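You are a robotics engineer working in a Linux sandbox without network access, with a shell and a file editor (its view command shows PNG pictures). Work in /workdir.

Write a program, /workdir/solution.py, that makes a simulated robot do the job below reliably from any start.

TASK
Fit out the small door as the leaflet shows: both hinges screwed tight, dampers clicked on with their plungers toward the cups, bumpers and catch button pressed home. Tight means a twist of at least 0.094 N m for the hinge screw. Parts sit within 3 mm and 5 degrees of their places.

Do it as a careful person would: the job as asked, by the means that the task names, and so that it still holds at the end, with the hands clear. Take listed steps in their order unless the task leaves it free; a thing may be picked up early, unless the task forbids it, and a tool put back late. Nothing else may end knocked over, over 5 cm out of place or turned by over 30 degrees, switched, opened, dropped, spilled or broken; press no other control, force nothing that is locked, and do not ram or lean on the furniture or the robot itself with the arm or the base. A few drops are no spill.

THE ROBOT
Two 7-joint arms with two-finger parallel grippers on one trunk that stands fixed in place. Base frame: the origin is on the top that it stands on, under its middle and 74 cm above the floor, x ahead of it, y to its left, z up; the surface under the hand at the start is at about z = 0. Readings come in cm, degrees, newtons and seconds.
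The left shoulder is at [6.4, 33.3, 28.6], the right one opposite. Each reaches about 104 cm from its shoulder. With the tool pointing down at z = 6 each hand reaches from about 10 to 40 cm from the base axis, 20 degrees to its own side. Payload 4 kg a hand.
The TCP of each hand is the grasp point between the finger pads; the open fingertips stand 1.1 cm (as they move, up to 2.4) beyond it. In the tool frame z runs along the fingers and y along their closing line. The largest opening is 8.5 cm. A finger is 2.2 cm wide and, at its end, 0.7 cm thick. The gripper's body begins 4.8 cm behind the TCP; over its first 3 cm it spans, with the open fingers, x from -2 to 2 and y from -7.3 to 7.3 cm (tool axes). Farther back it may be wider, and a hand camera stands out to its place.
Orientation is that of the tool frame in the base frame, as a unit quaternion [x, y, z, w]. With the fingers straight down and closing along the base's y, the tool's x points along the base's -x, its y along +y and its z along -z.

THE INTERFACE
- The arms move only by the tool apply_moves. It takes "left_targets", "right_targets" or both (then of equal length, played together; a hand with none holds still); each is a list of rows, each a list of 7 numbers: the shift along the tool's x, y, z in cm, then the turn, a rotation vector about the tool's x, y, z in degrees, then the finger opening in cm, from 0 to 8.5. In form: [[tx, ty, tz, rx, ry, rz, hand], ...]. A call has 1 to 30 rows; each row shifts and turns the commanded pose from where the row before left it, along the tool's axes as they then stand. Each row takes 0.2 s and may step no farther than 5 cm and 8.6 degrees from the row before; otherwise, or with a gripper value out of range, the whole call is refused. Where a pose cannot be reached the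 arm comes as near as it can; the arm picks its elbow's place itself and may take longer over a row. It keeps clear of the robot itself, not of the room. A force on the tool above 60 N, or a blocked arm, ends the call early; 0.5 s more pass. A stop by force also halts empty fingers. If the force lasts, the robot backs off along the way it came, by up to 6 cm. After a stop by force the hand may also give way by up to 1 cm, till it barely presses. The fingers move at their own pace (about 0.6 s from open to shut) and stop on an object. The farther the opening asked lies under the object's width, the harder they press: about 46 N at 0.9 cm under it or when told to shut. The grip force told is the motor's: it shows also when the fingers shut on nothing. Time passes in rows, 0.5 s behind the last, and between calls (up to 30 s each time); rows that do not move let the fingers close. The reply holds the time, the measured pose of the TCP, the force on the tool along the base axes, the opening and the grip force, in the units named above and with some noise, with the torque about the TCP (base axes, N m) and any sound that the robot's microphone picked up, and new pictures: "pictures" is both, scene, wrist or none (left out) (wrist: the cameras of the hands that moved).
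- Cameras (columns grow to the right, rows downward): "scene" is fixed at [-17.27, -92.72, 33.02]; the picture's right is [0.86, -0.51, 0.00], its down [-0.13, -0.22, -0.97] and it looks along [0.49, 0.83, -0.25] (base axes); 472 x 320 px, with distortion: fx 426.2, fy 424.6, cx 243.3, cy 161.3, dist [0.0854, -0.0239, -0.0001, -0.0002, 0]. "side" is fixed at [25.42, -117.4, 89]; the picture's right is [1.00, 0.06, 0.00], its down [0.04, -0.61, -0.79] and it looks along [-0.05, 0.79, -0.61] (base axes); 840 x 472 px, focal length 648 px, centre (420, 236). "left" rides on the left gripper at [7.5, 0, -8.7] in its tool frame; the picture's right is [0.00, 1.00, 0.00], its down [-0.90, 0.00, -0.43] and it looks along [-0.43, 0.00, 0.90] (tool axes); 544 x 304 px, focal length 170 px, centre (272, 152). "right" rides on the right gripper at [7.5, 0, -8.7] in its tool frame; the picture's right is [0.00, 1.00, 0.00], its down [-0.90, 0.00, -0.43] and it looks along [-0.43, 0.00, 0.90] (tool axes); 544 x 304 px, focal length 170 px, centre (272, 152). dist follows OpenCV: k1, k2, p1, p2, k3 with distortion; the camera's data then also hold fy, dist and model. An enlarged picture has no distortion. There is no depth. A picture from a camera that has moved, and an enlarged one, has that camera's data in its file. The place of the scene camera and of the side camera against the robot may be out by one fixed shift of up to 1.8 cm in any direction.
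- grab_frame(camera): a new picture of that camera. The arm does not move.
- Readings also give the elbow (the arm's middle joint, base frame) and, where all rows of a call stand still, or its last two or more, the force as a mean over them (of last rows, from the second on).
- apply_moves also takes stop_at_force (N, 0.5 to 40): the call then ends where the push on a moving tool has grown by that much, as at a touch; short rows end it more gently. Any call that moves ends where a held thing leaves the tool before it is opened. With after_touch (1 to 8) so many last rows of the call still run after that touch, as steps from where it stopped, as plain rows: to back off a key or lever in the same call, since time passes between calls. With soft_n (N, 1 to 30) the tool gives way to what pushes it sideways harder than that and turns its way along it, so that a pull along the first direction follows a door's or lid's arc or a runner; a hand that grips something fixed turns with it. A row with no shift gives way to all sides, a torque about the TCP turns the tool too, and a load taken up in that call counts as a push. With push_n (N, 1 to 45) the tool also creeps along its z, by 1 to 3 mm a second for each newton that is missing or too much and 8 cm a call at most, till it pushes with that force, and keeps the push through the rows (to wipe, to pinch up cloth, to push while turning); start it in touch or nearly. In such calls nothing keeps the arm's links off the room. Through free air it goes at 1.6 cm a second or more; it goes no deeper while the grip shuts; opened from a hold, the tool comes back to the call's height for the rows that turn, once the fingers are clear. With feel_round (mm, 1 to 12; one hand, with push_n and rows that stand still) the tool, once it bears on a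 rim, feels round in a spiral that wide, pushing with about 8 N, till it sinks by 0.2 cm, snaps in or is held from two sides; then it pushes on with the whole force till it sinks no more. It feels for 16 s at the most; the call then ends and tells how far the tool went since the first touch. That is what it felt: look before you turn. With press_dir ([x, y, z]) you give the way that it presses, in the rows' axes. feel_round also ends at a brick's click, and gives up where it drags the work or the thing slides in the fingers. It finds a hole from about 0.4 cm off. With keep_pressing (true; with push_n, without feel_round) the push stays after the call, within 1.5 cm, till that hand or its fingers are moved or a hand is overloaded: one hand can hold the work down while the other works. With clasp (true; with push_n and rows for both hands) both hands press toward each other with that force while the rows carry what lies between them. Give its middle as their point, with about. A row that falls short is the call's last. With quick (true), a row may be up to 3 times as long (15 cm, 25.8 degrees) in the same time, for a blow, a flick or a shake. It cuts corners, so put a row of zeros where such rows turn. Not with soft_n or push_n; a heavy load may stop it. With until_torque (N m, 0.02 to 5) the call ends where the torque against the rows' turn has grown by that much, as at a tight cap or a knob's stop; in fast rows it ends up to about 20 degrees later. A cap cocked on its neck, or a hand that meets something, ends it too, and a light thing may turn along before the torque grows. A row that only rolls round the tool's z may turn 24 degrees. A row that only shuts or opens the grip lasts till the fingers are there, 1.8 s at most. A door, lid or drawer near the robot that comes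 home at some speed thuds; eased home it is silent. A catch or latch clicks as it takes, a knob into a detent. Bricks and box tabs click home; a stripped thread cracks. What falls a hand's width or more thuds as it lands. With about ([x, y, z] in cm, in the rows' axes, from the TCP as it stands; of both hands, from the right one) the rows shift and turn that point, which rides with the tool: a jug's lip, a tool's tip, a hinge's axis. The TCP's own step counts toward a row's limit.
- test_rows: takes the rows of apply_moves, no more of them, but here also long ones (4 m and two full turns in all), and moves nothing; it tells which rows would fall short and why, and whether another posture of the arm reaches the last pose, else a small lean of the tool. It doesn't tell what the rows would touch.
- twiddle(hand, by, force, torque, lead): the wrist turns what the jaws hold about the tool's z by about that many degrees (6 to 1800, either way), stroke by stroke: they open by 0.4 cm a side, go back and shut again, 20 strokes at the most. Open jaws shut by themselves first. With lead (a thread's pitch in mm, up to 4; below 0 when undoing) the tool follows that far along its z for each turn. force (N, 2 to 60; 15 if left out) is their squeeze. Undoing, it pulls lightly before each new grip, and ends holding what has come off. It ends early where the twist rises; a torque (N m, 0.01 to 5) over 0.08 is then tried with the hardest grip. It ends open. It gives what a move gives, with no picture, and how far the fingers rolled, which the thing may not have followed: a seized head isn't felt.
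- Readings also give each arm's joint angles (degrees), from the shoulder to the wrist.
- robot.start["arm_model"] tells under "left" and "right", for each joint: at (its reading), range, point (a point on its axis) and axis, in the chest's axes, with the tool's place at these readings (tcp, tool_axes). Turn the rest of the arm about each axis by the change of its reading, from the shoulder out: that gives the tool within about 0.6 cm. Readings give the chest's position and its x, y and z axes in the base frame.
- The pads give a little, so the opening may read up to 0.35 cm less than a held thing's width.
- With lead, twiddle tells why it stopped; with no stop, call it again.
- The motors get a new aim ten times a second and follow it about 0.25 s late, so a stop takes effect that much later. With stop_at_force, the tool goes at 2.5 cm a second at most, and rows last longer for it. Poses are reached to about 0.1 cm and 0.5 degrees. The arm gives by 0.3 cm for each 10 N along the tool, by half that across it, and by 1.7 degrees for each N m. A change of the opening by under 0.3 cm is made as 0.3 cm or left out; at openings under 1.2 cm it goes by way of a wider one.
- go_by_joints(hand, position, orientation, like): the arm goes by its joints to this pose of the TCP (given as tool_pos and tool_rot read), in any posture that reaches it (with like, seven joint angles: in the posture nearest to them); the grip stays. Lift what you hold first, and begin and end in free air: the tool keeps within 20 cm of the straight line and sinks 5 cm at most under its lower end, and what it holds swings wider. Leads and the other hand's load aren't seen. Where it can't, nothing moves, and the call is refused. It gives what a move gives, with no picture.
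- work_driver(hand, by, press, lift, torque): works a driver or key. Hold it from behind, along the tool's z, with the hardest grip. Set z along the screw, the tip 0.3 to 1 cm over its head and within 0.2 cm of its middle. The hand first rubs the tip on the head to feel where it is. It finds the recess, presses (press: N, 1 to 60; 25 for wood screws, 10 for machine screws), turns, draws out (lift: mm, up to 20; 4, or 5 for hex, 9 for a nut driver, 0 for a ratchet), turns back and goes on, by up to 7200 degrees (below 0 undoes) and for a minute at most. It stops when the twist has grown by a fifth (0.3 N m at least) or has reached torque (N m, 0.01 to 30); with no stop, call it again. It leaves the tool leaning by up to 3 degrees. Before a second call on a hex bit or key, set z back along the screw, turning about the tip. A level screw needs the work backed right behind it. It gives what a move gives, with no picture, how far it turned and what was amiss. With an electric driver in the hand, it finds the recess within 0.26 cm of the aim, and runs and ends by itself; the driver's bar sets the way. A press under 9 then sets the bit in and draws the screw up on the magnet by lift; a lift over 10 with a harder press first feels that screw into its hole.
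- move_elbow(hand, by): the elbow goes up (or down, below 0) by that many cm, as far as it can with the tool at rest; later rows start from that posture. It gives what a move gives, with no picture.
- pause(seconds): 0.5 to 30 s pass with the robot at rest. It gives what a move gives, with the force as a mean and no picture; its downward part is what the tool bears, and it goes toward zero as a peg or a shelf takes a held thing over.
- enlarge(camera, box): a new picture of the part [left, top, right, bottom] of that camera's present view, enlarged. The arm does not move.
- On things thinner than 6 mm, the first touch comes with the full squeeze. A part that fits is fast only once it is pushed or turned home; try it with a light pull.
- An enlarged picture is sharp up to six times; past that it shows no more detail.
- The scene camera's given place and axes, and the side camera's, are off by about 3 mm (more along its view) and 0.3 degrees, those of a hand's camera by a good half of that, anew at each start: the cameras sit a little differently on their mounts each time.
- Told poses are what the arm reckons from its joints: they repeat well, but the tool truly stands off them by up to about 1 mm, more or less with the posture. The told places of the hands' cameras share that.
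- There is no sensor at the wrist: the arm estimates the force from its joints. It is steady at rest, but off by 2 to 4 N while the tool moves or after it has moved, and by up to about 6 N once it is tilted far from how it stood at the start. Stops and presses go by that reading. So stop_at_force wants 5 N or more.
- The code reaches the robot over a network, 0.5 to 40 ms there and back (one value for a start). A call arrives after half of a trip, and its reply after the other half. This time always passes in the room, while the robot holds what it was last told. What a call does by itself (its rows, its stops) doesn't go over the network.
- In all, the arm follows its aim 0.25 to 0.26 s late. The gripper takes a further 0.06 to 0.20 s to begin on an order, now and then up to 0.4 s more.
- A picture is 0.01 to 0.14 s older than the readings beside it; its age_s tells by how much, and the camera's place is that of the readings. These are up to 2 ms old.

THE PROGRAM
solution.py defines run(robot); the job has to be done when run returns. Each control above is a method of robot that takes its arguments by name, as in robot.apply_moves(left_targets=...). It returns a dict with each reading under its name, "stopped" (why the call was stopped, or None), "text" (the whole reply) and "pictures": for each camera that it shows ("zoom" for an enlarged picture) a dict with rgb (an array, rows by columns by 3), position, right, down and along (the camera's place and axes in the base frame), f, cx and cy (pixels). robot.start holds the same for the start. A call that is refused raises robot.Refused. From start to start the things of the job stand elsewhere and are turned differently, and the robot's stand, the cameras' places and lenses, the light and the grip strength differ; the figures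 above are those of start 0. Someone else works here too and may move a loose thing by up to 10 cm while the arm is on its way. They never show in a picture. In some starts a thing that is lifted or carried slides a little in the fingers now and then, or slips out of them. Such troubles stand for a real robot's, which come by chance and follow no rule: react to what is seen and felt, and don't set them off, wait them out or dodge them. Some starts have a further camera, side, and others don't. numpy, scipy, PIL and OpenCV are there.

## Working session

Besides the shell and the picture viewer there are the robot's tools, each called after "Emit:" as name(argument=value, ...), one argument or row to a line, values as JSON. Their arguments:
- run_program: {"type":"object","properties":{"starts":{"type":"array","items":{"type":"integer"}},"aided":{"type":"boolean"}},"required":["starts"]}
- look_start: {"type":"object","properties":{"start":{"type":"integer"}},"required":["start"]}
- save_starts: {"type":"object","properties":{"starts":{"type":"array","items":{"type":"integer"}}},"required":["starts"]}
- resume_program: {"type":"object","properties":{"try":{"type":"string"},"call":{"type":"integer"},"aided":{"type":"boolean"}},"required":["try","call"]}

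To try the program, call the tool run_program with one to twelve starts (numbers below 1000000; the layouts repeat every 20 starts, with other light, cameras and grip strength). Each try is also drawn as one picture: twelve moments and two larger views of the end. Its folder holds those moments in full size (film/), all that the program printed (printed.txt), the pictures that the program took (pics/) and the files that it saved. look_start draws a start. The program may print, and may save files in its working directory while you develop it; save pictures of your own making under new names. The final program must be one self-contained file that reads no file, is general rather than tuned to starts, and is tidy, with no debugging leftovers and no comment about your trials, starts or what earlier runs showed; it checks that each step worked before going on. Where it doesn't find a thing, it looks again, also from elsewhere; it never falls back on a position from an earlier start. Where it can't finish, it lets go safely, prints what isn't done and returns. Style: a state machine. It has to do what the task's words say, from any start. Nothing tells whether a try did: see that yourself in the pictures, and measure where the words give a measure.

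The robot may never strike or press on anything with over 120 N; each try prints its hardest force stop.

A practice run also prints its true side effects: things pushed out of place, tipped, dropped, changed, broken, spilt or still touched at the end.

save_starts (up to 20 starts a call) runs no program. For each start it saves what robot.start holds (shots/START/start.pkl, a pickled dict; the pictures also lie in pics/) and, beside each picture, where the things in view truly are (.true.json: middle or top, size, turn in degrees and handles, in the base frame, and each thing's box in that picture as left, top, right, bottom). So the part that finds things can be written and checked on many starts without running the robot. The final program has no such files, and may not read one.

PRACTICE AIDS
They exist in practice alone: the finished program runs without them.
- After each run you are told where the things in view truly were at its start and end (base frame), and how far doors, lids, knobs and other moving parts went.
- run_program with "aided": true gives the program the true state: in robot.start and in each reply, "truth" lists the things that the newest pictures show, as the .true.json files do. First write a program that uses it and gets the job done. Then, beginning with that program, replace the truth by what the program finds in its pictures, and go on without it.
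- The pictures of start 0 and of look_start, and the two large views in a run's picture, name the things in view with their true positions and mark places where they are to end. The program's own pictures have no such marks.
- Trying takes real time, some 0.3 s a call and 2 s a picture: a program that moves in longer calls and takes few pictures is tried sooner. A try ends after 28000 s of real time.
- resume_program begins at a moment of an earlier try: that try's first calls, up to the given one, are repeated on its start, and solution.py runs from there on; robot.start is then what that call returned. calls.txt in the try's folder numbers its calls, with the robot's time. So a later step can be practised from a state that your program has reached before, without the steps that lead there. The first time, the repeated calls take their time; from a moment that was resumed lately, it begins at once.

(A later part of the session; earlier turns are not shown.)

```bash
cd /workdir; cat src/h_pegs.py src/b_arm.py
```

```text
# ----------------------------------------------------------------------------- finding the loose things

def surroundings(image, scale):
    """The median of an image over a few cm."""
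    shrink = max(1.0, scale / 5.0)
    small = cv2.resize(image, None, fx=1 / shrink, fy=1 / shrink, interpolation=cv2.INTER_AREA)
    return cv2.resize(ndimage.median_filter(small, 15), image.shape[::-1])


def on_smooth(view, scale, light):
    """Evidence of something black or with fine detail, on a smooth and light face."""
    detail = blur(np.abs(light - blur(light, max(1.5, 0.035 * scale))), 0.02 * scale) * view.unhidden
    rough = cv2.erode(cv2.morphologyEx(detail, cv2.MORPH_CLOSE, disc(0.14 * scale)), disc(0.045 * scale))
    return np.maximum(ramp(rough - 1.3 * surroundings(detail, 1.6 * scale), 0.002, 0.015),
                      ramp(light - surroundings(light, scale), -0.5, -0.9))


def black(view, point):
    """Evidence of black plastic near a point."""
    scale = view.scale(point)
    light = blur(view.tones[..., 0], 0.025 * scale)
    near = view.cover([ring(*point[:2], point[2] + 1.0, 3.5, 16)[0]]) & view.unhidden
    darkest, ground = np.percentile(light[near] if near.any() else light, (8, 60))
    return np.minimum(ramp(light, ground - 0.2 * (ground - darkest), darkest + 0.45 * (ground - darkest)), ramp(blur(view.tones[..., 1], 0.05 * scale), 0.6, 0.3))


def unlike_ground(view, scale, grounds, known):
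    """Evidence of a small part on the table or on one of the grounds (boards and door)."""
    light, warm, _ = cv2.split(np.where(view.unhidden[..., None], view.tones, np.median(view.tones[view.unhidden], axis=0)))
    filled = cv2.morphologyEx(warm, cv2.MORPH_CLOSE, disc(0.1 * scale))
    if scale > 25.0:
        evidence = ramp(blur(warm, 0.02 * scale) / np.clip(surroundings(warm, scale), 0.3, 0.9), 0.92, 0.6)
    else:
        evidence = ramp(filled / np.clip(surroundings(filled, scale), 0.38, 0.7), 0.72, 0.35)
    for ground in grounds:
        top = ground.pose.at(ground.solid.corners[1::2])
        face = cv2.erode(np.uint8(view.cover([top])), disc(0.2 * scale)) > 0
        evidence[view.cover(ground.blocks, (0.35 if ground.solid is DOOR else 0.2) * scale)] = 0.0
        if face.any() and ground.solid is DOOR:
            evidence[face] = on_smooth(view, scale, light)[face]
            evidence[view.cover([ground.pose.at(ring(*cup, 2.2, 16)[0]) for cup in CUPS])] = 0.0
        elif face.any():
            evidence[face] = ramp(filled / np.median(filled[face]), 0.62, 0.3)[face]
    evidence[view.cover([block for body in known for block in body.blocks], 0.15 * scale)] = 0.0
    brass = yellow(view, scale) * ~view.cover([block for body in known if body.solid is LEAFLET_ZONE for block in body.blocks])
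    return np.where(brass > 0.0, np.maximum(evidence, brass), evidence) * view.unhidden


def ground_at(point, grounds):
    """The height of the surface under a point."""
    for ground in grounds:
        if np.all(np.abs(ground.pose.local(point)[:2]) < ground.solid.corners[:, :2].max(0)):
            return float(ground.pose.pos[2])
    return 0.0


def blobs(view, evidence, scale, grounds):
    """The points on the table or the grounds where something may be, each with its area."""
    count, _, stats, centres = cv2.connectedComponentsWithStats(np.uint8(blur(evidence, 0.08 * scale) > 0.3))
    found = []
    for area, centre in zip(stats[1:, cv2.CC_STAT_AREA], centres[1:]):
        for height in sorted({0.0} | {ground.pose.pos[2] for ground in grounds}, reverse=True):
            point = view.on_plane(centre, height + 0.5)
            if ground_at(point, grounds) == height:
                found.append((np.r_[point[:2], height], area / view.scale(point) ** 2))
                break
    return [(point, area) for point, area in found if 0.2 < area < 80.0]


def sight_of(view, point, room, but=None):
    """A view made ready for fitting a thing that rests at a point."""
    known = room.fittings + [thing for thing in room.loose if thing is not but]
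    evidence = unlike_ground(view, view.scale(point), room.grounds, known)
    return Sight(view, evidence, known + [body for body in room.grounds if body.pose.pos[2] > point[2] + 0.1])


def identify_large(views, point, room):
    """The hinge or damper that some close views show at a point, or None."""
    sights, scale = [sight_of(view, point, room) for view in views], views[0].scale(point)
    smooth = blur(sights[0].layers[..., 2], 0.04 * scale)
    if point[2] == DOOR_TOP:
        smooth = cv2.morphologyEx(smooth, cv2.MORPH_CLOSE, disc(0.8 * scale))
    grounds = {ground_at(near, room.grounds) for near in point + ring(0.0, 0.0, 0.0, 2.5, 8)[0]}
    for kind in (Hinge, Damper):
        readings, own = [], [kind.sight(sight, point) for sight in sights]
        for rest in [rest for ground in grounds for rest in kind.rests(ground)]:
            plan = Plan(views[0], rest.pos[2], point, kind.reach, 0.1)
            poses = all_round(np.r_[point[:2], rest.pos[2]], 6, 360, rest.rot)
            found = match(plan, plan.lay(smooth) * plan.seen, kind.shape, poses, 0.4)
            for area, pose in found[:1] + [entry for entry in found if abs(wrap(entry[1].yaw - found[0][1].yaw)) > 150][:1]:
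                if area > kind.least_area:
                    thing = kind(pose, room)
                    thing.fit(own, (0.8, 0.8, 0.4 * kind.askew, 12.0, 8.0 * kind.askew, 8.0 * kind.askew))
                    readings.append((thing.fit(own, (0.3, 0.3, 0.3 * kind.askew, 4.0, 6.0 * kind.askew, 6.0 * kind.askew)), thing))
        score, thing = max(readings, key=lambda reading: reading[0], default=(0.0, None))
        if score > kind.likeness and np.linalg.norm((thing.middle - point)[:2]) < 0.5 * kind.reach:
            return kind(thing.pose, room)
    return None


def identify_small(views, point, room):
    """The small part that some close views show at a point, or None."""
    sights = [sight_of(view, point, room) for view in views]
    plan = Plan(views[0], point[2] + 0.5, point, 2.4, 0.06)
    laid = plan.lay(blur(sights[0].layers[..., 2], 0.02 * views[0].scale(point)))
    laid[~plan.cover([ring(*plan.point(40, 40), 2.1, 24)[0]]) & (laid > 0.0)] = 0.0
    brass = [yellow(view, view.scale(point)) > 0.0 for view in views]
    readings = []
    for peg in PEGS:
        for tilt in peg.rests + ((0.0,) if point[2] == BOARD_TOP else ()):
            poses = [peg.lying(point, tilt, yaw) for yaw in range(0, 360, 12 if tilt % 180 else 360)]
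            found = match(plan, laid, peg.solid if tilt else peg.cap, poses if tilt else [Pose(point + peg.stands * UP)], 0.12)
            for _, pose in found[:1] + [entry for entry in found if abs(wrap(entry[1].yaw - found[0][1].yaw)) > 70][:1]:
                part = Part(peg, pose, tilt, point[2])
                edges = [part.fit(sights[0], 0.3, 16.0)]
                twins = [part] + [Part(peg, part.pose, tilt, point[2]) for _ in sights[1:]]
                edges += [twin.fit(sight, 0.25, 5.0) for twin, sight in zip(twins[1:], sights[1:])]
                masks = [view.cover(twin.blocks) & view.unhidden for view, twin in zip(views, twins)]
                areas = [sight.layers[mask, 2].sum() / sight.view.scale(point) ** 2 for sight, mask in zip(sights, masks)]
                gold = max(is_brass[mask].sum() / (mask.sum() + 1.0) for is_brass, mask in zip(brass, masks))
                if (gold > 0.3) == (peg is BUTTON):
                    readings.append((np.mean(edges) + 0.25 * (not tilt), np.mean(areas), part))
    largest = max([0.7] + [area for _, area, _ in readings])
    scores = [edges + 0.5 * area / largest for edges, area, _ in readings]
    best = readings[np.argmax(scores)] if scores and max(scores) > 0.6 else None
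    return best[2] if best and best[1] > 0.1 else None


def fit_offered(thing, guess, views, holder):
    """The pose of a thing that the other hand holds out, and how well it fits the views."""
    def place(x):
        return guess @ Pose(x[:3], from_vector(x[3:]))

    sights = [Sight(view, None, [holder]) for view in views]
    pose, _ = fit(thing.whole, place, (0.5, 0.5, 0.5, 8.0, 8.0, 0.1 if isinstance(thing, Part) else 3.0), sights, 0.02)
    return pose, clarity(thing.whole, pose, sights)


def fit_standing(peg, pose, view):
    """Where a view shows a part standing upright near a pose, and how well."""
    sights = [Sight(view)]
    pose, _ = fit(peg.cap, slide(pose), (0.3, 0.3, 0.1), sights)
    return pose, clarity(peg.cap, pose, sights)


# ----------------------------------------------------------------------------- arms

class Kinematics:
    """The joints of one arm, to foresee what it can reach and which way its wrist must roll."""

    def __init__(self, model, chest):
        self.rest = np.array(model["at"])
        self.high = np.max(model["range"], axis=1)
        self.points = chest.at(model["point"])
        self.axes = np.array([unit(chest.rot @ a) for a in model["axis"]])
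        axes = Rotation.from_matrix(np.array(model["tool_axes"]).T).as_matrix()
        self.tool = chest @ Pose(model["tcp"], axes)
        self.shoulder = np.r_[self.points[0, :2], self.points[1, 2]]
        self.wrist_length = np.linalg.norm(self.points[5] - self.tool.pos)
        self.senses = np.where(np.arange(7) % 2, 1.0, -np.sign(self.axes[0, 2]))
        self.upper_arm, self.forearm = np.linalg.norm(np.diff(self.points[[1, 3, 5]], axis=0), axis=1)

    def forward(self, joints):
        """The tool's pose and the Jacobian (cm and degrees, per degree)."""
        rot, shift = np.eye(3), np.zeros(3)
        points, axes = np.empty((7, 3)), np.empty((7, 3))
        for i in range(7):
            points[i], axes[i] = rot @ self.points[i] + shift, rot @ self.axes[i]
            rot = rot @ turn(self.axes[i], joints[i] - self.rest[i])
            shift = points[i] - rot @ self.points[i]
        tool = Pose(shift, rot) @ self.tool
        return tool, np.vstack([np.radians(np.cross(axes, tool.pos - points)).T, axes.T])

    def follow(self, joints, poses):
        """The joints after tracking poses with the least motion, and the least room to a limit;
        that is negative where the tool is left behind."""
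        joints, room = np.array(joints, float), np.inf
        for pose in poses:
            for _ in range(2):
                tool, jac = self.forward(joints)
                error = np.r_[pose.pos - tool.pos, to_vector(pose.rot @ tool.rot.T)]
                free = np.ones(7, bool)
                for _ in range(2):
                    step = (jac * free).T @ np.linalg.solve((jac * free) @ jac.T + 1e-3 * np.eye(6), error)
                    free &= (np.abs(joints + step) < self.high - 2.0) | (joints * step < 0.0)
                joints += free * step * min(1.0, 40.0 / (np.abs(step).max() + 1e-9))
            behind = np.linalg.norm(jac @ (free * step) - error) > 0.4
            room = min(room, np.min(self.high - np.abs(joints)), 25.0 - np.abs(step).max(), -1.0 if behind else np.inf)
        return joints, room

    def posture(self, poses):
        """The joints (with the wrist plain, and flipped over), the wrists and the elbows
        that take the tool to some poses with the elbow raised."""
        pos, rot = np.array([pose.pos for pose in poses]), np.array([pose.rot for pose in poses])
        wrist = pos - self.wrist_length * rot[:, :, 2]
        length, way = np.linalg.norm(wrist - self.shoulder, axis=1), unit(wrist - self.shoulder)
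        side = unit(np.cross(UP, way))
        along = (self.upper_arm ** 2 - self.forearm ** 2 + length ** 2) / (2.0 * length)
        out = np.sqrt(np.maximum(self.upper_arm ** 2 - along ** 2, 0.0))
        elbow = self.shoulder + along[:, None] * way + out[:, None] * np.cross(way, side)
        upper, fore = unit(elbow - self.shoulder), unit(wrist - elbow)
        pivot = unit(np.cross(fore, rot[:, :, 2]))
        pivot *= np.sign(np.sum(pivot * side, axis=1))[:, None]

        def angle(a, b, axis):
            return np.degrees(np.arctan2(np.sum(np.cross(a, b) * axis, axis=1), np.sum(a * b, axis=1)))

        joints = [angle(side, np.array([0.0, 1.0, 0.0]), UP), angle(UP, upper, side), 0.0 * length,
                  angle(upper, fore, side), angle(side, pivot, fore), angle(fore, rot[:, :, 2], pivot),
                  angle(-pivot, rot[:, :, 1], rot[:, :, 2])]
        plain = np.column_stack(joints) * self.senses
        return np.array([plain, wrap(plain * (1, 1, 1, 1, 1, -1, 1) + (0, 0, 0, 0, 180, 0, 180))]), wrist, elbow

    @staticmethod
    def easy(joints):
        return np.all(np.abs(joints) < (150.0, 120.0, 90.0, 141.5, 163.0, 110.0, 163.0), axis=-1) & (joints[..., 3] > 25.0)

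    def comfortable(self, joints):
        """Whether the wrist's joints have room left for fine work."""
        return np.all(np.abs(joints[4:]) < self.high[4:] - (8.0, 4.0, 8.0))

    def reaches(self, poses):
        """Which poses are within easy reach."""
        joints, wrist, _ = self.posture(poses)
        return self.easy(joints).any(0) & (np.linalg.norm((wrist - self.shoulder)[:, :2], axis=1) > 16.0)

    def lead(self, joints, a, b, loose):
        """The poses from a to b with the wrist rolling the way that its limit allows,
        and the joints at their end; None where there is no such way."""
        wanted = 0.0 if loose else max(0.0, min(3.0, np.min(self.high - np.abs(joints)) - 1.0))
        for extra in (0, -1, 1):
            poses = between(a, b, extra)
            if len(poses) < 50:
                end, room = self.follow(joints, poses)
                if room > wanted:
                    return poses, end
        return None


class Arm:
    """One arm with its newest readings and the pose that it was last told to take."""

    def __init__(self, robot, name):
        self.robot, self.name = robot, name
        start = robot.start
        chest = Pose(start["chest position"], np.array(start["chest axes"]).T)
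        self.kin = Kinematics(start["arm_model"][name], chest)
        self.reply = start
        self.opening = 8.5
        self.goal, self.free_moves = self.pose, 5
        self.touch, self.snapped = None, False      # where it was last held up, and whether something snapped on the way

    def reading(self, key):
        return np.array(self.reply[f"{self.name}_{key}"], float)

    @property
    def pose(self):
        return Pose(self.reading("tool_pos"), Rotation.from_quat(self.reading("tool_rot")).as_matrix())

    @property
    def gap(self):
        return float(self.reading("finger_gap"))

    @property
    def force(self):
        return self.reading("ft_force")

    @property
    def joints(self):
        return self.reading("joint angles")

    def heard(self, word):
        return word in self.reply["text"].lower()

    def take(self, reply):
        """Takes the reply of a call that left the commanded pose unknown."""
        self.reply = reply
        self.goal, self.free_moves = self.pose, 0
        return reply

    def off(self, pose):
        """How far the tool is from a pose, as distance and angle."""
        step = self.pose.inverse() @ pose
        return np.linalg.norm(step.pos), np.linalg.norm(to_vector(step.rot))

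    def rows(self, poses):
        rows, last = [], self.goal
        for pose in poses:
            step = last.inverse() @ pose
            rows.append([*map(float, step.pos), *map(float, to_vector(step.rot)), self.opening])
            last = pose
        return rows

    def play(self, poses, **options):
        """Moves through poses; tells whether the last one was reached unhindered."""
        for first in range(0, len(poses), 30):
            part = poses[first:first + 30]
            self.reply = self.robot.apply_moves(**{f"{self.name}_targets": self.rows(part)}, **options)
            distance, angle = self.off(part[-1])
            if self.reply["stopped"] or "push_n" in options or distance > 0.8 or angle > 3.0:
                self.take(self.reply)
                return False
            self.goal = part[-1]
        return True

    def line(self, pose, stride=4.0, **options):
        return self.play(between(self.goal, pose, 0, stride), **options)

    def fly(self, poses, **options):
        """A move in free air. The joints stick a little, so only the mean error is taken out."""
        if not self.play(poses, **options):
            return False
        self.free_moves += 1
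        error = self.goal.inverse() @ self.pose
        share = 1.0 / min(self.free_moves + 1, 8)
        self.goal = self.goal @ Pose(share * error.pos, from_vector(share * to_vector(error.rot)))
        return True

    def feel(self, pose, beyond, way=-UP, firm=0.26, step=0.15):
        """Goes along a way in small steps, to a pose and so far beyond it, till something holds
        the tool up. Tells how far short of the pose that was, or None where nothing did."""
        ahead, free, self.snapped = (pose.pos - self.goal.pos) @ way, self.force @ way, False
        for left in np.linspace(ahead, -beyond, int(np.ceil((ahead + beyond) / step - 0.1)) + 1)[1:]:
            error = self.pose.pos - self.goal.pos
            if left > 0.0 and error @ way > -0.14:
                self.goal = self.goal.shifted(0.5 * (error - way * (error @ way)))
            moved = self.play([pose.shifted(-left * way)])
            lag = (self.goal.pos - self.pose.pos) @ way
            self.snapped |= self.heard("snap")
            if not moved or lag + 0.02 * (free - self.force @ way) > firm:
                self.touch = self.pose
                self.play([self.goal.shifted(-(lag + 0.02) * way)])
                return (pose.pos - self.touch.pos) @ way
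        return None

    def press(self, forces):
        """Presses straight down with one force after another until something snaps home,
        eases off, and tells whether it did."""
        down = (-UP @ self.goal.rot).tolist()
        for force in forces:
            if not self.snapped:
                self.hold_still(8, push_n=force, press_dir=down)
                self.snapped = self.heard("snap")
        self.hold_still(8, push_n=5.0, press_dir=down)
        return self.snapped

    def hold_still(self, count=1, **options):
        return self.play([self.goal] * count, **options)

    def rest(self, seconds=0.5):
        self.reply = self.robot.pause(seconds=seconds)

    def grip(self, opening):
        self.opening = float(opening)
        self.hold_still()
        return self.gap

    def would_reach(self, poses):
        """Asks the robot whether it can follow poses."""
        some = [poses[round(k)] for k in np.linspace(0, len(poses) - 1, min(len(poses), 30))]
        return "short" not in self.robot.test_rows(**{f"{self.name}_targets": self.rows(some)})["text"]

    def raise_elbow(self):
        """Takes the elbow up again where it has sunk to one side."""
        sunk = self.kin.posture([self.goal])[2][0, 2] - self.reading("elbow")[2]
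        if sunk > 1.5:
            self.take(self.robot.move_elbow(hand=self.name, by=float(sunk)))

    def swing_to(self, pose, joints):
        """Goes to a pose by the joints; tells whether it could."""
        try:
            self.reply = self.robot.go_by_joints(
                hand=self.name, position=pose.pos.tolist(), like=joints.tolist(),
                orientation=Rotation.from_matrix(pose.rot).as_quat().tolist())
        except self.robot.Refused:
            return False
        self.take(self.reply)
        return self.off(pose)[0] < 1.0
```

```bash
cd /workdir; cat src/d_eye.py tools/off.py tools/dbg.py; sed -n 1,200p src/c_shapes.py | grep -n "class Peg" ; cat /tmp/hv2.py
```

```text
# ----------------------------------------------------------------------------- the hand and its camera

CAMERA = Pose([7.5, 0.0, -8.7], np.array([[0.0, 1.0, 0.0], [-0.9027, 0.0, -0.4303], [-0.4303, 0.0, 0.9027]]).T)


class View:
    """A picture of a hand's camera."""

    def __init__(self, picture, mount, white, gap, load):
        self.rgb, self.white = np.float32(picture["rgb"]), white
        self.told = Pose(picture["position"], np.column_stack([picture[k] for k in ("right", "down", "along")]))
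        self.camera = self.told @ mount
        self.tool = self.told @ CAMERA.inverse()
        self.f = picture["f"]
        self.centre = np.array([picture["cx"], picture["cy"]]) - 0.5
        self.gap, self.load = gap, load

    def of_load(self):
        """The same view in the tool frame, for a look at what the hand holds."""
        view = copy(self)
        view.__dict__.pop("unhidden", None)
        view.camera, view.tool, view.load = self.tool.inverse() @ self.camera, Pose(np.zeros(3)), None
        return view

    def balanced(self, white):
        """The same view with another colour taken for white."""
        self.white = white
        self.__dict__.pop("tones", None)
        return self

    def pixels(self, points):
        local = self.camera.local(points)
        return self.centre + self.f * local[..., :2] / np.maximum(local[..., 2:], 1e-3)

    def rays(self, pixels):
        flat = (np.asarray(pixels, float) - self.centre) / self.f
        return np.concatenate([flat, np.ones(flat.shape[:-1] + (1,))], -1) @ self.camera.rot.T

    def on_plane(self, pixels, height):
        rays = self.rays(pixels)
        return self.camera.pos + rays * (height - self.camera.pos[2]) / rays[..., 2:]

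    def scale(self, point):
        """Pixels to a cm at a point."""
        return self.f / self.camera.local(point)[2]

    def cover(self, blocks, grow=0):
        """Where convex blocks appear in the picture."""
        mask = np.zeros(self.rgb.shape[:2], np.uint8)
        for block in blocks:
            depth = self.camera.local(block)[:, 2] - 2.0
            front, back = block[depth > 0.0, None], block[depth <= 0.0]
            share = depth[depth > 0.0, None] / np.subtract.outer(depth[depth > 0.0], depth[depth <= 0.0])
            shown = np.concatenate([front, front + share[..., None] * (back - front)], axis=1).reshape(-1, 3)
            if len(shown):
                cv2.fillConvexPoly(mask, cv2.convexHull(np.int32(self.pixels(shown) * 16)), 1, shift=4)
        return cv2.dilate(mask, disc(grow)) > 0 if grow else mask > 0

    @property
    def hand(self):
        """The hand's own fingers and its load."""
        load = [Body(self.load.solid, self.tool @ self.load.pose)] if self.load else []
        return [Body(fingers(round(self.gap, 1)), self.tool)] + load

    @cached_property
    def unhidden(self):
        """Where the hand is not in the way."""
        return ~self.cover([block for body in self.hand for block in body.blocks], int(0.012 * self.f))

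    @cached_property
    def tones(self):
        """Logarithms of the brightness, of red against blue, and of green against both."""
        red, green, blue = cv2.split(np.log(cv2.GaussianBlur(self.rgb, (0, 0), 0.6) + 5.0))
        return cv2.merge([(red + green + blue) / 3.0, red - blue - self.white[0],
                          green - (red + blue) / 2.0 - self.white[1]])


def disc(radius):
    size = 2 * int(round(radius)) + 1
    return cv2.getStructuringElement(cv2.MORPH_ELLIPSE, (size, size))


class Plan:
    """A view laid onto a level plane: columns run along the base's x, rows along its y."""

    def __init__(self, view, height, centre, reach, step):
        self.view, self.height, self.step = view, height, step
        reach = np.broadcast_to(reach, 2)
        self.corner = np.asarray(centre, float)[:2] - reach
        columns, rows = (2 * reach / step).astype(int) + 1
        rot, offset = view.camera.rot, np.r_[self.corner, height] - view.camera.pos
        lens = np.array([[view.f, 0, view.centre[0]], [0, view.f, view.centre[1]], [0, 0, 1]])
        self.warp = lens @ np.column_stack([step * rot[0], step * rot[1], offset @ rot])
        self.size = (int(columns), int(rows))
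        self.rgb = self.lay(view.rgb, cv2.BORDER_REPLICATE)
        depth = np.add.outer(self.warp[2, 1] * np.arange(rows), self.warp[2, 0] * np.arange(columns))
        self.seen = (self.lay(view.unhidden.astype(np.float32)) > 0.99) & (depth + self.warp[2, 2] > 0)

    def lay(self, image, border=cv2.BORDER_CONSTANT):
        flags = cv2.INTER_LINEAR | cv2.WARP_INVERSE_MAP
        return cv2.warpPerspective(image, self.warp, self.size, flags=flags, borderMode=border)

    def cover(self, blocks):
        """Where convex blocks appear in the plan."""
        mask = np.zeros(self.size[::-1], np.uint8)
        for block in blocks:
            eye = self.view.camera.pos
            flat = eye[:2] + (block[:, :2] - eye[:2]) * (eye[2] - self.height) / np.maximum(eye[2] - block[:, 2:], 0.5)
            hull = cv2.convexHull(np.int32((flat - self.corner) / self.step * 16))
            cv2.fillConvexPoly(mask, hull, 1, shift=4)
        return mask > 0

    def point(self, column, row):
        return np.r_[self.corner + self.step * np.array([column, row]), self.height]


def piece_together(tiles, axis):
    """Joins pictures along an axis, with their exposures evened out."""
    for k in range(1, len(tiles)):
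        ours, theirs = np.take(tiles[k], 1, axis), np.take(tiles[k - 1], -2, axis)
        tiles[k] = tiles[k] * np.float32(np.median((theirs + 1.0) / (ours + 1.0)))
    return np.concatenate(tiles, axis)


class Eye:
    """A hand's camera, with the error of its mount and its colour cast once they are known."""

    SIZE = np.array([544.0, 304.0])

    def __init__(self, arm):
        self.arm = arm
        self.focal = arm.robot.start["pictures"][arm.name]["f"]
        self.mount, self.white = Pose(np.zeros(3)), np.zeros(2, np.float32)

    @staticmethod
    def station(point, distance, rot, above=15.0):
        """The tool pose that sees a point from a distance, so many degrees above the picture's middle."""
        ray = rot @ CAMERA.rot @ rot_x(above)[:, 2]
        return Pose(np.asarray(point) - distance * ray - rot @ CAMERA.pos, rot)

    def look(self, points, margin=0.0, density=0.0):
        """A view enlarged to hold some points and a margin; it is pieced together where it takes
        several pictures to give so many pixels to a cm."""
        local = (self.arm.pose @ CAMERA @ self.mount).local(np.atleast_2d(points))
        depth = np.maximum(local[:, 2:], 1.0)
        pixels = self.SIZE / 2 + self.focal * local[:, :2] / depth
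        low = np.clip((pixels - self.focal * margin / depth).min(0), 0, self.SIZE - 2)
        high = np.clip((pixels + self.focal * margin / depth).max(0), low + 1, self.SIZE)
        zoom = np.clip(max(np.min(self.SIZE / (high - low)), density * np.median(depth) / self.focal), 1.01, 6.0)
        tiles = np.clip(np.ceil((high - low) * zoom / self.SIZE - 0.1), 1, np.floor(zoom)).astype(int)
        tile = self.SIZE / zoom
        low = np.clip((low + high - tiles * tile) / 2, 0, self.SIZE - tiles * tile)
        first, rows = None, []
        for row in range(tiles[1]):
            rows.append([])
            for column in range(tiles[0]):
                corner = low + tile * (column, row)
                box = [float(v) for v in (*corner, *np.minimum(corner + tile, self.SIZE))]
                picture = self.arm.robot.enlarge(camera=self.arm.name, box=box)["pictures"]["zoom"]
                first = first or picture
                scale = first["f"] / picture["f"]
                shift = [first[k] - scale * picture[k] for k in ("cx", "cy")] - self.SIZE * (column, row)
                warp = np.column_stack([scale * np.eye(2), shift])
                rows[-1].append(cv2.warpAffine(np.float32(picture["rgb"]), warp, (544, 304),
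                                               borderMode=cv2.BORDER_REPLICATE))
        return View({**first, "rgb": piece_together([piece_together(row, 1) for row in rows], 0)},
                    self.mount, self.white, self.arm.gap, self.arm.load)
# offline: all sources + checkpoints + saved views
import glob, os, sys
os.makedirs('/tmp/offwork',exist_ok=True); os.chdir('/tmp/offwork')
exec(open('/tmp/h1.py').read().replace("exec(open('/workdir/tools/lv.py').read())", open('/workdir/tools/lv.py').read().replace('[a-h]_*.py','[a-z]_*.py')))
exec(open('/workdir/tools/dbg.py').read())
def log(*a):
    if VERBOSE[0]: print(*a)
VERBOSE=[False]
def R(run): return run if run.startswith('/') else glob.glob('/workdir/runs/'+run)[0]
def ck(run, call):
    fs=sorted(glob.glob(R(run)+'/ck_*.pkl')); f=[f for f in fs if int(f[-8:-4])<=call][-1]
    return restore(None, f)
def W(run, n):
    v=V(R(run), f'v{n:04d}'); v.name=f'v{n:04d}'; return v
fit_held=_fh


import pickle, time, io, os, traceback
np.set_printoptions(precision=2, suppress=True, linewidth=170)
_log = open('log.txt','w')
def log(*a):
    print(f'[{CLOCK[0]} {CLOCK[1]:.0f}s]', *a, file=_log, flush=True)
CLOCK = [0, 0.0]; TRUTH = []; LAST = [None]
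class Counted:
    def __init__(s, robot): s._r, s.start, s.Refused = robot, robot.start, robot.Refused; LAST[0] = robot.start
    def __getattr__(s, name):
        def call(**k):
            try: r = getattr(s._r, name)(**k)
            except s._r.Refused as e:
                log('  REFUSED', name, str(e)[:160]); raise
            CLOCK[0] += 1; CLOCK[1] = r.get('t', CLOCK[1]) or CLOCK[1]
            if 'left_tool_pos' in r: LAST[0] = r
            if r.get('truth'): TRUTH[:] = r['truth']
            if r.get('stopped'): log('   stopped', name, r['stopped'])
            for l in r['text'].split('\n'):
                if l.startswith('heard'): log('  ', l)
            return r
        return call
def save(name, pic):
    cv2.imwrite(name+'.png', pic['rgb'][..., ::-1])
def fixed_zoom(robot, cam, P, k, name):
    pic = robot.start['pictures'].get(cam) or robot.grab_frame(camera=cam)['pictures'][cam]
    H, W = pic['rgb'].shape[:2]
    d = np.asarray(P, float) - pic['position']; z = d @ pic['along']
    u, v = pic['cx'] + pic['f']*(d @ pic['right'])/z, pic['cy'] + pic['f']*(d @ pic['down'])/z
    w, h = W/k, H/k
    l = float(np.clip(u-w/2, 0, W-w)); t = float(np.clip(v-h/2, 0, H-h))
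    save(name, robot.enlarge(camera=cam, box=[l, t, l+w, t+h])['pictures']['zoom'])
def keep(name, view):
    cv2.imwrite(name+'.png', np.clip(view.rgb[..., ::-1]+0.5,0,255).astype(np.uint8)); pickle.dump({k: v for k, v in view.__dict__.items() if k in ('f','centre','gap','white')} | dict(told=(view.told.pos, view.told.rot), camera=(view.camera.pos, view.camera.rot), tool=(view.tool.pos, view.tool.rot), load=view.load and (_names()[id(view.load.solid)], view.load.pose.pos, view.load.pose.rot)), open(name+'.pkl', 'wb'))
def say(A, tag):
    r = A.reply; extra = [l for l in r['text'].split('\n') if not any(l.startswith(k) for k in ('t:', 'chest', 'left_', 'right_', 'left joints', 'right joints', 'truth'))]
    log(tag, A.pose.pos, 'F', A.force, 'gap', A.gap, [e[:110] for e in extra] or '')

# checkpoints: constants and classes are stored by name
_G = globals()
def _names():
    return {id(v): k for k, v in _G.items() if isinstance(v, (Solid, Peg, type)) and getattr(v, '__module__', '') == _G['__name__']} | {id(getattr(p, a)): f'{n}.{a}' for n, p in (('SCREW', SCREW), ('BUMPER', BUMPER), ('BUTTON', BUTTON)) for a in ('solid', 'cap')}
def checkpoint(B, name):
    names = _names()
    class P(pickle.Pickler):
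        def persistent_id(s, o): return 'robot' if isinstance(o, Counted) else names.get(id(o))
        def reducer_override(s, o):
            if isinstance(o, State): return (getattr, (State, o.name))
            if type(o).__module__ == _G['__name__'] and not isinstance(o, type): return (object.__new__, (type(o),), o.__dict__)
            return NotImplemented
    for h in B.hands: h.reply = {k: v for k, v in h.reply.items() if k != 'pictures'}
    with open(f'ck_{name}.pkl', 'wb') as f: P(f).dump((B, list(CLOCK)))
    with open('ck.txt', 'a') as f: print(name, CLOCK[1], *LAST[0]['left_tool_pos'], *LAST[0]['right_tool_pos'], file=f)
def restore(robot, path):
    class U(pickle.Unpickler):
        def persistent_load(s, k): return robot if k == 'robot' else eval(k, _G)
    B, CLOCK[:] = U(open(path, 'rb')).load()
    return B

_wr = Arm.would_reach
def _would(self, poses):
    some = [poses[round(k)] for k in np.linspace(0, len(poses) - 1, min(len(poses), 30))]
    t = self.robot.test_rows(**{f"{self.name}_targets": self.rows(some)})["text"]
    if 'short' in t: log('  SHORT', self.goal.pos, '->', poses[-1].pos, *lean_and_yaw(poses[-1].rot), self.joints, len(poses), t[:200])
    return 'short' not in t
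Arm.would_reach = _would
_wt = Hand.way_to
def _way(self, goal, loose=False):
    t=time.process_time(); p=_wt(self, goal, loose); t=time.process_time()-t
    if p is None or t>1.5: log('  way', self.name, self.goal.pos, '->', goal.pos, lean_and_yaw(goal.rot)[0], round(lean_and_yaw(goal.rot)[1]), p and len(p), f'{t:.1f}s')
    return p
Hand.way_to = _way
_pl = Arm.play
def _play(self, poses, **o):
    g0 = self.goal
    ok = _pl(self, poses, **o)
    if not ok and not o: log('  HELD', self.name, g0.pos, '->', poses[-1].pos, 'at', self.pose.pos, np.array(self.off(poses[-1])), self.reply['stopped'], self.joints, self.force)
    return ok
Arm.play = _play
_lk = Eye.look
def _look(self, *a, **k):
    v = _lk(self, *a, **k); v.name = f'v{CLOCK[0]:04d}'; keep(v.name, v); return v
Eye.look = _look

def _short(x):
    if isinstance(x, Pose): return f'{x.pos}y{x.yaw:.1f}t{np.linalg.norm(swing(UP, x.rot[:,2])):.1f}'
    if isinstance(x, (float, np.floating)): return f'{x:.2f}'
    if isinstance(x, (tuple, list)): return "" if len(x) > 4 and isinstance(x[0], Body) else "(" + " ".join(_short(y) for y in x) + ")"
    if isinstance(x, Part): return f'{x.name}{x.tilt:.0f}@{_short(x.pose)}'
    if isinstance(x, Loose): return f'{x.name}@{_short(x.pose)}'
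    if isinstance(x, Hand): return x.name
    if isinstance(x, Place): return x.label
    if isinstance(x, View): return getattr(x, 'name', 'view')
    if isinstance(x, Grasp): return f"{'FPM'[x.use]}w{x.width:.1f}c{x.cost:.1f}"
    if isinstance(x, (np.ndarray, bool, np.bool_, int, str, type(None))): return str(x)
    return '.'
def trace(owner, name, args=True, pre=False):
    f = owner[name] if isinstance(owner, dict) else getattr(owner, name)
    def g(*a, **k):
        shown = _short(a[0 if isinstance(owner, dict) or owner is Arm or issubclass(owner, Loose) else 1:]) if args else ''
        if pre: log(' >', name, shown)
        r = f(*a, **k)
        if not pre: log(' =', name, shown, '->', _short(r))
        return r
    if isinstance(owner, dict): owner[name] = g
    else: setattr(owner, name, g)
def true_near(p, reach=4.0):
    t = [t for t in TRUTH if 'size' in t and np.linalg.norm(np.array(t['centre']) - p) < reach and 'door' not in t['name']]
    return '; '.join(f"{x['name'][:9]} {x['centre']} {x['yaw']} {x['tilt']}" for x in t)
for _c in (Large, Part, Driver): trace(_c, 'refit')
for _n in ('fit_seated_hinge', 'fit_offered', 'fit_standing', 'fit_door', 'identify_small', 'identify_large'): trace(_G, _n)
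trace(Arm, 'press')
_fh = fit_held
def fit_held(solid, grasp, views, spread, touch=None):
    tool, score = _fh(solid, grasp, views, spread, touch)
    a, b = grasp.tool.inverse(), tool.inverse()
    log(' = held', _short(views), 'shift', b.at(grasp.point) - a.at(grasp.point), 'turn', to_vector(b.rot @ a.rot.T), f'score {score:.2f}')
    pickle.dump(dict(solid=_names()[id(solid)], tool=(grasp.tool.pos, grasp.tool.rot), point=grasp.point, views=[v.name for v in views], spread=spread, touch=touch and (touch.pos, touch.rot), out=(tool.pos, tool.rot)), open(f'held{CLOCK[0]:04d}.pkl', 'wb'))
    return tool, score
_pk = Handler.pick
def _pick(self, hand, thing, grasp):
    p = thing.pose @ grasp.tool
    log(' > pick', _short((hand, thing, grasp)), 'lean', lean_and_yaw(p.rot)[0].round(), 'yaw', round(lean_and_yaw(p.rot)[1]), 'spare', hand.access([p], grasp.opening, thing.ground, [thing]))
    _pk(self, hand, thing, grasp); log('   lifted gap', hand.gap)
Handler.pick = _pick
_fl = Arm.feel; STEPS = []
def _feel(self, pose, beyond, *a, **k):
    STEPS.clear(); r = _fl(self, pose, beyond, *a, **k)
    log('   feel', self.name, pose.pos, '->', _short(r), '| ' + ' '.join(STEPS[-5:]))
    return r
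Arm.feel = _feel
_pl2 = Arm.play
def _play2(self, poses, **o):
    ok = _pl2(self, poses, **o); e = (self.pose.pos - poses[-1].pos) * 100
    STEPS.append(f'({e[0]:.0f},{e[1]:.0f},{e[2]:.0f};{self.force[2]:.0f})')
    if o.get('push_n'): log('   push', o['push_n'], self.pose.pos, self.force)
    return ok
Arm.play = _play2
_gr = Arm.grip
def _grip(self, opening):
    g = _gr(self, opening)
    if opening == 0: log('   grip', self.name, g, self.force)
    return g
Arm.grip = _grip
_st = Job.step
STOP = [lambda job, state: False]
def _step(self, state):
    if state is State.CHOOSE: checkpoint(self, f'{CLOCK[0]:04d}')
    else: log('STATE', state.name, self.place and self.place.label, f'cpu {time.process_time():.0f}')
    if STOP[0](self, state): return State.END
    return _st(self, state)
Job.step = _step
_rc = Job.recover
def _recover(self, state, trouble):
    log('TROUBLE', trouble); return _rc(self, state, trouble)
Job.recover = _recover
def resumed(robot, path):
    robot = Counted(robot); now = robot.start; job = restore(robot, path)
    for h in job.hands: h.reply = now if f'{h.name}_tool_pos' in now else h.reply
    return job
trace(_G, 'find_bit')
_tk = Arm.take
def _take(self, reply):
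    r = _tk(self, reply)
    if 'turned' in reply['text'] or 'twist' in reply['text'] or 'recess' in reply['text']: say(self, '   driver')
    return r
Arm.take = _take
LAB = []
160:class Peg:
exec(open('/workdir/tools/off.py').read())
ims=[]
for a in sys.argv[1:]:
    run,n=a.split(':'); solid,g,vs,spread,touch,out=held(f'{R(run)}/held{int(n):04d}.pkl')
    tool,score=fit_held(solid,g,vs,spread,touch); print(a,round(score,2),tool.inverse().pos-g.tool.inverse().pos,to_vector(tool.rot.T@g.tool.rot))
    v=vs[-1].of_load(); c=tool.inverse().at(solid.corners.mean(0)); r=np.ptp(solid.corners,axis=0).max()*0.85
    ims+=[draw(v,[Body(solid,tool.inverse())],c,r,370)]
mont(ims,4)
```

```bash
cd /workdir; cat src/c_shapes.py; W=220 tools/lg 034_start66 755 800 | cut -c1-220 | head -70
```

```text
# ----------------------------------------------------------------------------- shapes

def corners(xs, ys, zs):
    return np.array([[x, y, z] for x in xs for y in ys for z in zs], float)


def ring(x, y, z, radius, count):
    """Points round a level circle, and its directions there."""
    angles = np.arange(count) * 2.0 * np.pi / count
    cos, sin, zero = np.cos(angles), np.sin(angles), np.zeros(count)
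    return np.column_stack([x + radius * cos, y + radius * sin, z + zero]), np.column_stack([-sin, cos, zero])


def stretch(a, b, step):
    """Points along a straight edge, and its direction there."""
    count = max(1, round(np.linalg.norm(b - a) / step))
    return a + np.outer((np.arange(count) + 0.5) / count, b - a), np.tile(unit(b - a), (count, 1))


class Solid:
    """A shape made of boxes (xs, ys, zs) and round pieces (x, y, z, radius, higher z, radius),
    with circles (x, y, z, radius) marked on it. Its edges are sampled a step apart; those within
    the box called seams do not show."""

    def __init__(self, boxes=(), rounds=(), circles=(), step=0.15, seams=((0.0, 0.0),) * 3):
        self.rounds, self.step = rounds, step
        self.blocks = [corners(*box) for box in boxes]
        edges = [stretch(block[i], block[i | bit], step)
                 for block in self.blocks for i in range(8) for bit in (1, 2, 4) if not i & bit]
        circles = set(circles)
        for x, y, z0, r0, z1, r1 in rounds:
            self.blocks.append(np.vstack([ring(x, y, z0, r0, 16)[0], ring(x, y, z1, r1, 16)[0]]))
            circles |= {(x, y, z0, r0), (x, y, z1, r1)}
        edges += [ring(*circle, max(10, int(6.3 * circle[3] / step))) for circle in sorted(circles)]
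        points, tangents = (np.vstack(column) for column in zip(*edges))
        shown = np.any(np.abs(points - np.mean(seams, axis=1)) >= np.ptp(seams, axis=1) / 2, axis=1)
        self.points, self.tangents = points[shown], tangents[shown]
        faces = [np.unique(ConvexHull(block).equations.round(6), axis=0) for block in self.blocks]
        self.first_faces = np.cumsum([0] + [len(f) for f in faces[:-1]])
        self.normals, self.offsets = np.vstack(faces)[:, :3], -np.vstack(faces)[:, 3] - 0.005
        self.corners = np.vstack(self.blocks)
        self.middles = np.array([(block.max(0) + block.min(0)) / 2 for block in self.blocks])
        self.halves = np.array([np.ptp(block, axis=0) / 2 for block in self.blocks])

    def entry(self, eye, points):
        """The share of the way from an eye to each point at which the shape is met; inf if never."""
        toward = (points - eye) @ self.normals.T + 1e-12
        share = (self.offsets - self.normals @ eye) / toward
        enter = np.maximum.reduceat(np.where(toward < 0, share, -np.inf), self.first_faces, axis=1)
        leave = np.minimum.reduceat(np.where(toward > 0, share, np.inf), self.first_faces, axis=1)
        return np.where((enter < leave) & (leave > 0), enter, np.inf).min(1)

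    def edges(self, eye):
        """The edge points that an eye sees, their directions, the direction across each
        edge, and whether that leads out of the outline (1), into it (-1) or neither (0)."""
        edges = [(self.points, self.tangents)]
        for x, y, z0, r0, z1, r1 in self.rounds:
            away, slope = eye[:2] - (x, y), (r1 - r0) / (z1 - z0)
            cosine = (r0 + slope * (eye[2] - z0)) / max(np.linalg.norm(away), 1e-6)
            for sign in (-1.0, 1.0) if abs(cosine) < 1.0 else ():
                out = level(heading(away) + sign * np.degrees(np.arccos(cosine)))
                edges.append(stretch(r0 * out + (x, y, z0), r1 * out + (x, y, z1), 0.7 * self.step))
        points, tangents = (np.vstack(column) for column in zip(*edges))
        across = np.cross(tangents, unit(points - eye))
        seen = (self.entry(eye, points) > 1.0 - 0.04 / np.linalg.norm(eye)) & (np.linalg.norm(across, axis=1) > 0.3)
        points, tangents, across = points[seen], tangents[seen], unit(across[seen])
        inner, outer = (np.isfinite(self.entry(eye, points + s * 0.4 * self.step * across)) for s in (-1, 1))
        return points, tangents, across, inner.astype(float) - outer


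class Body:
    """A shape at a pose."""

    def __init__(self, solid, pose):
        self.solid, self.pose = solid, pose

    @property
    def blocks(self):
        return [self.pose.at(block) for block in self.solid.blocks]

    def hides(self, eye, points):
        return self.solid.entry(self.pose.local(eye), self.pose.local(points)) < 1.0


def span(half):
    return -half, half


def fingertip(gap):
    """How far the fingertips stand beyond the TCP at an opening."""
    return 2.4 - 5.715 + np.sqrt(5.715 ** 2 - (gap / 2.0 - 0.55) ** 2)


PAD = 1.1                 # half the width of a finger's pad
PAD_THICKNESS = 0.75


@lru_cache(maxsize=None)
def fingers(gap):
    """The pads, the links behind them and the palm, in the tool frame."""
    tip, half = fingertip(gap), gap / 2.0
    boxes = []
    for x, inner, outer, low, high in ((PAD, 0.0, PAD_THICKNESS, 0.0, 3.8), (0.8, 0.7, 1.5, 0.55, 4.0),
                                       (2.0, 0.0, 3.2, 3.7, 5.4), (2.0, 0.0, 4.7 - 0.4 * half, 5.4, tip + 7.0)):
        boxes += [(span(x), (s * (half + inner), s * (half + outer)), (tip - high, tip - low)) for s in (-1, 1)]
    return Solid(boxes + [(span(2.0), span(max(6.4, half + 3.0)), (-8.5, -5.8))], step=5.0)


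# The door: the origin is the middle of its top face, the cups lie toward -y.
DOOR_TOP = 1.9
HINGE_SEATS = np.array([[-8.5, -8.1, 0.0], [8.5, -8.1, 0.0]])       # between each hinge's screw holes
CUPS = np.array([[-8.5, -9.05, 0.0], [8.5, -9.05, 0.0]])
SCREW_HOLES = np.array([[-10.9, -8.1, 0.0], [-6.1, -8.1, 0.0], [6.1, -8.1, 0.0], [10.9, -8.1, 0.0]])
BUMPER_HOLES = np.array([[-12.5, 9.3, 0.0], [12.5, 9.3, 0.0]])
BUTTON_HOLE = np.array([0.0, 9.3, 0.0])
DOOR_HOLES = np.vstack([SCREW_HOLES, BUMPER_HOLES, BUTTON_HOLE])
HOLE_RADIUS = 0.24
DOOR = Solid([(span(15.0), span(11.3), (-DOOR_TOP, 0.0))], step=0.8)

# The boards that the parts come on, and the block with the screwdrivers: the origin is on top.
BOARD_TOP, RAIL_TOP = 2.2, 3.4
SCREW_BOARD = Solid([(span(5.5), span(8.5), (-BOARD_TOP, 0.0))], step=0.5)
HINGE_BOARD = Solid([(span(11.0), span(8.5), (-BOARD_TOP, 0.0))], step=0.5)
BLOCK_TOP = 7.0
BLOCK = Solid([(span(3.5), span(9.5), (-BLOCK_TOP, 0.0))], step=0.5)

# The leaflet: the origin is the middle of its foot; it leans back toward x.
LEAFLET = Solid([((0.0, 0.3), span(21.0), (0.0, 32.5))], step=1.0)
LEAFLET_LEAN = 35.5
LEAFLET_ZONE = Solid([((-0.5, 8.0), span(26.0), (-2.0, 33.0))], step=100.0)

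# The screwdrivers: the origin is on top of the handle; the electric one's bar lies along x.
DRIVER_TOP, DRIVER_LENGTH = 22.6, 22.0
DRIVER = Solid([(span(2.0), span(2.0), (-11.5, -0.3))], step=0.4)
HAND_DRIVER_TOP = 19.6
HAND_DRIVER = Solid(rounds=[(0.0, 0.0, -10.0, 1.2, 0.0, 1.5)], step=0.4)

# A hinge: the origin is on top of its flange, between the screw holes; x runs along its arm.
FLANGE = 0.25
FLANGE_HOLES = np.array([[0.0, -2.4, 0.0], [0.0, 2.4, 0.0]])
CUP = np.array([0.95, 0.0, 0.0])
ARM_TOP = 1.53
HINGE = Solid([((1.45, 7.9), span(0.75), (0.2, ARM_TOP)),
               ((0.63, 1.5), (0.43, 0.58), (-0.1, 0.6)), ((0.63, 1.5), (-0.58, -0.43), (-0.1, 0.6)),
               (span(0.91), (1.55, 3.11), (-FLANGE, 0.0)), (span(0.91), (-3.11, -1.55), (-FLANGE, 0.0))],
              [(0.95, 0.0, -FLANGE, 1.85, 0.0, 1.85), (0.95, 0.0, -1.38, 1.72, -FLANGE, 1.72)],
              [(0.95, 0.0, 0.0, 1.55), (0.0, -2.4, 0.0, 0.3), (0.0, 2.4, 0.0, 0.3)], step=0.25)

# A damper: the origin is on top of its body; x runs toward the plunger.
DAMPER = Solid([(span(1.56), span(1.06), (-1.15, -0.03)), ((1.56, 2.74), span(0.66), (-0.97, -0.23)),
                (span(1.38), (0.86, 1.06), (-1.98, -1.15)), (span(1.38), (-1.06, -0.86), (-1.98, -1.15))],
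               step=0.2, seams=(span(1.4), span(1.1), (-1.2, -1.1)))


STEM = 0.5                # how thick the stem of a screw, bumper or button is


class Peg:
    """A screw, bumper or button. Its origin is the middle of its head, and its stem runs along -z.
    It lies at one of some tilts (rests), or stands in its board with the origin so high above it."""

    def __init__(self, name, radius, head, crown, stem, rests, stands, recesses=()):
        self.name, self.radius, self.head, self.rests, self.stands = name, radius, head, rests, stands
        self.top, self.tip = head / 2 + crown[0], head / 2 + stem
        self.length = self.top + self.tip
        rounds = [(0.0, 0.0, -head / 2, radius, head / 2, radius), (0.0, 0.0, head / 2, radius, self.top, crown[1])]
        circles = [(0.0, 0.0, self.top, recess) for recess in recesses]
        self.solid, self.cap = (Solid((), [(0.0, 0.0, -low, STEM / 2, -head / 2, STEM / 2)] + rounds, circles, 0.1)
                                for low in (self.tip, stands))

    def lying(self, place, tilt, yaw):
        """Its pose on a surface: tilted from upright, with the stem toward yaw."""
        rot = rot_z(yaw) @ rot_y(-tilt)
        return Pose(place - UP * (self.solid.corners @ rot[2]).min(), rot)


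SCREW = Peg("screw", 0.45, 0.3, (0.12, 0.37), 1.3, (80.0, 180.0), 0.67, [0.28])
BUMPER = Peg("bumper", 0.6, 0.56, (0.14, 0.48), 0.9, (90.0, 67.0, 180.0), 0.48)
BUTTON = Peg("catch button", 0.9, 0.5, (0.1, 0.8), 0.9, (52.0, 90.0, 180.0), 0.45)
PEGS = (SCREW, BUMPER, BUTTON)
[765 908s] = identify_small ((v0761 v0765) [ 30.9 -37.78 0. ] .) -> screw80@[ 30.64 -37.35 0.5 ]y-50.0t80.0
[765 908s] STATE PICK screw 4
[765 908s] > pick (right screw80@[ 30.64 -37.35 0.5 ]y-50.0t80.0 Pw0.5c-0.1) lean [-0. 0. 0.] yaw -50 spare [-0.04]
[770 916s] = refit (screw80@[ 30.64 -37.35 0.5 ]y-50.0t80.0 v0770 .) -> 0.99
[779 923s] feel right [ 31.38 -38.44 2.42] -> -0.00 | (3,-9,8;1) (3,-6,8;0) (5,-7,16;4) (6,-8,30;7) (3,-8,7;0)
[781 926s] grip right 0.39 [-0.8 2.8 0.6]
[782 927s] lifted gap 0.39
[782 927s] STATE PASS_OVER screw 4
[792 940s] = fit_offered (screw80@[ 30.54 -37.37 0.5 ]y-51.9t80.0 [32.95 -7.99 11.06]y-66.6t64.8 (v0789 v0792) .) -> ([32.91 -7.95 11.01]y-66.7t64.3 0.28)
[799 946s] feel left [33.87 -6.24 11.95] -> None | (6,7,16;-3) (3,6,11;-3) (10,4,19;-3) (6,6,9;-3) (3,6,17;-3)
[800 947s] grip left 0.88 [-2. 0.6 -3.3]
```

```bash
cd /workdir; grep -n "TROUBLE\|STATE" runs/034_start66/log.txt | sed -n 1,200p | cut -c1-130 | tail -62
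```

```text
1:[0 0s] STATE SURVEY None cpu 0
2:[64 116s] STATE FIND hinge 1 cpu 2
7:[105 164s] STATE FIND hinge 1 cpu 15
17:[205 276s] STATE PICK hinge 1 cpu 29
23:[222 297s] STATE FIT hinge 1 cpu 29
27:[251 319s] STATE PICK hinge 2 cpu 30
33:[266 334s] STATE FIT hinge 2 cpu 30
37:[295 356s] STATE PICK screw 1 cpu 31
43:[313 388s] STATE SET_DOWN screw 1 cpu 35
69:[332 391s] TROUBLE there is no room to put the screw down
70:[332 391s] STATE RETREAT screw 1 cpu 64
71:[334 426s] STATE SET_DOWN screw 1 cpu 65
73:[347 442s] STATE SEEK screw 1 cpu 65
75:[359 465s] STATE FIND screw 1 cpu 67
76:[359 465s] STATE PICK screw 1 cpu 67
81:[379 492s] TROUBLE the screw did not come between the fingers
82:[379 492s] STATE SEEK screw 1 cpu 70
84:[389 505s] STATE FIND screw 1 cpu 71
85:[389 505s] STATE PICK screw 1 cpu 71
91:[409 533s] STATE PASS_OVER screw 1 cpu 75
95:[412 537s] TROUBLE the screw slipped out of the fingers
96:[412 537s] STATE SEEK screw 1 cpu 75
98:[422 548s] STATE FIND screw 1 cpu 76
100:[439 568s] STATE PICK screw 1 cpu 78
106:[457 589s] STATE PASS_OVER screw 1 cpu 81
110:[480 620s] STATE FIT screw 1 cpu 81
116:[513 647s] STATE PICK screw 2 cpu 82
122:[527 663s] STATE SET_DOWN screw 2 cpu 86
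124:[540 675s] STATE SEEK screw 2 cpu 86
126:[548 680s] STATE FIND screw 2 cpu 87
127:[548 680s] STATE PICK screw 2 cpu 87
133:[565 701s] STATE PASS_OVER screw 2 cpu 89
137:[588 731s] STATE FIT screw 2 cpu 90
146:[647 775s] STATE PICK screw 3 cpu 91
152:[666 803s] STATE PASS_OVER screw 3 cpu 93
156:[692 847s] STATE FIT screw 3 cpu 94
162:[725 871s] STATE PICK screw 4 cpu 95
168:[742 887s] STATE SET_DOWN screw 4 cpu 97
171:[744 889s] TROUBLE the screw slipped out of the fingers
172:[744 889s] STATE SEEK screw 4 cpu 97
174:[752 897s] STATE FIND screw 4 cpu 98
176:[765 908s] STATE PICK screw 4 cpu 100
182:[782 927s] STATE PASS_OVER screw 4 cpu 100
186:[804 955s] STATE FIT screw 4 cpu 101
189:[806 956s] TROUBLE the screw slipped out of the fingers
190:[806 956s] STATE SEEK screw 4 cpu 101
192:[817 972s] STATE FIND screw 4 cpu 102
193:[817 972s] STATE PICK screw 4 cpu 102
199:[832 994s] STATE PASS_OVER screw 4 cpu 104
200:[832 994s] TROUBLE the hands find no place to meet
201:[832 994s] STATE RETREAT screw 4 cpu 105
202:[835 1000s] STATE PASS_OVER screw 4 cpu 105
203:[835 1000s] TROUBLE the hands find no place to meet
204:[835 1000s] STATE RETREAT screw 4 cpu 105
205:[835 1000s] STATE SET_DOWN screw 4 cpu 105
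207:[847 1016s] STATE SEEK screw 4 cpu 107
209:[857 1029s] STATE FIND screw 4 cpu 108
210:[857 1029s] STATE PICK screw 4 cpu 108
216:[872 1044s] STATE PASS_OVER screw 4 cpu 109
217:[872 1044s] TROUBLE the hands find no place to meet
218:[872 1044s] STATE RETREAT screw 4 cpu 110
```

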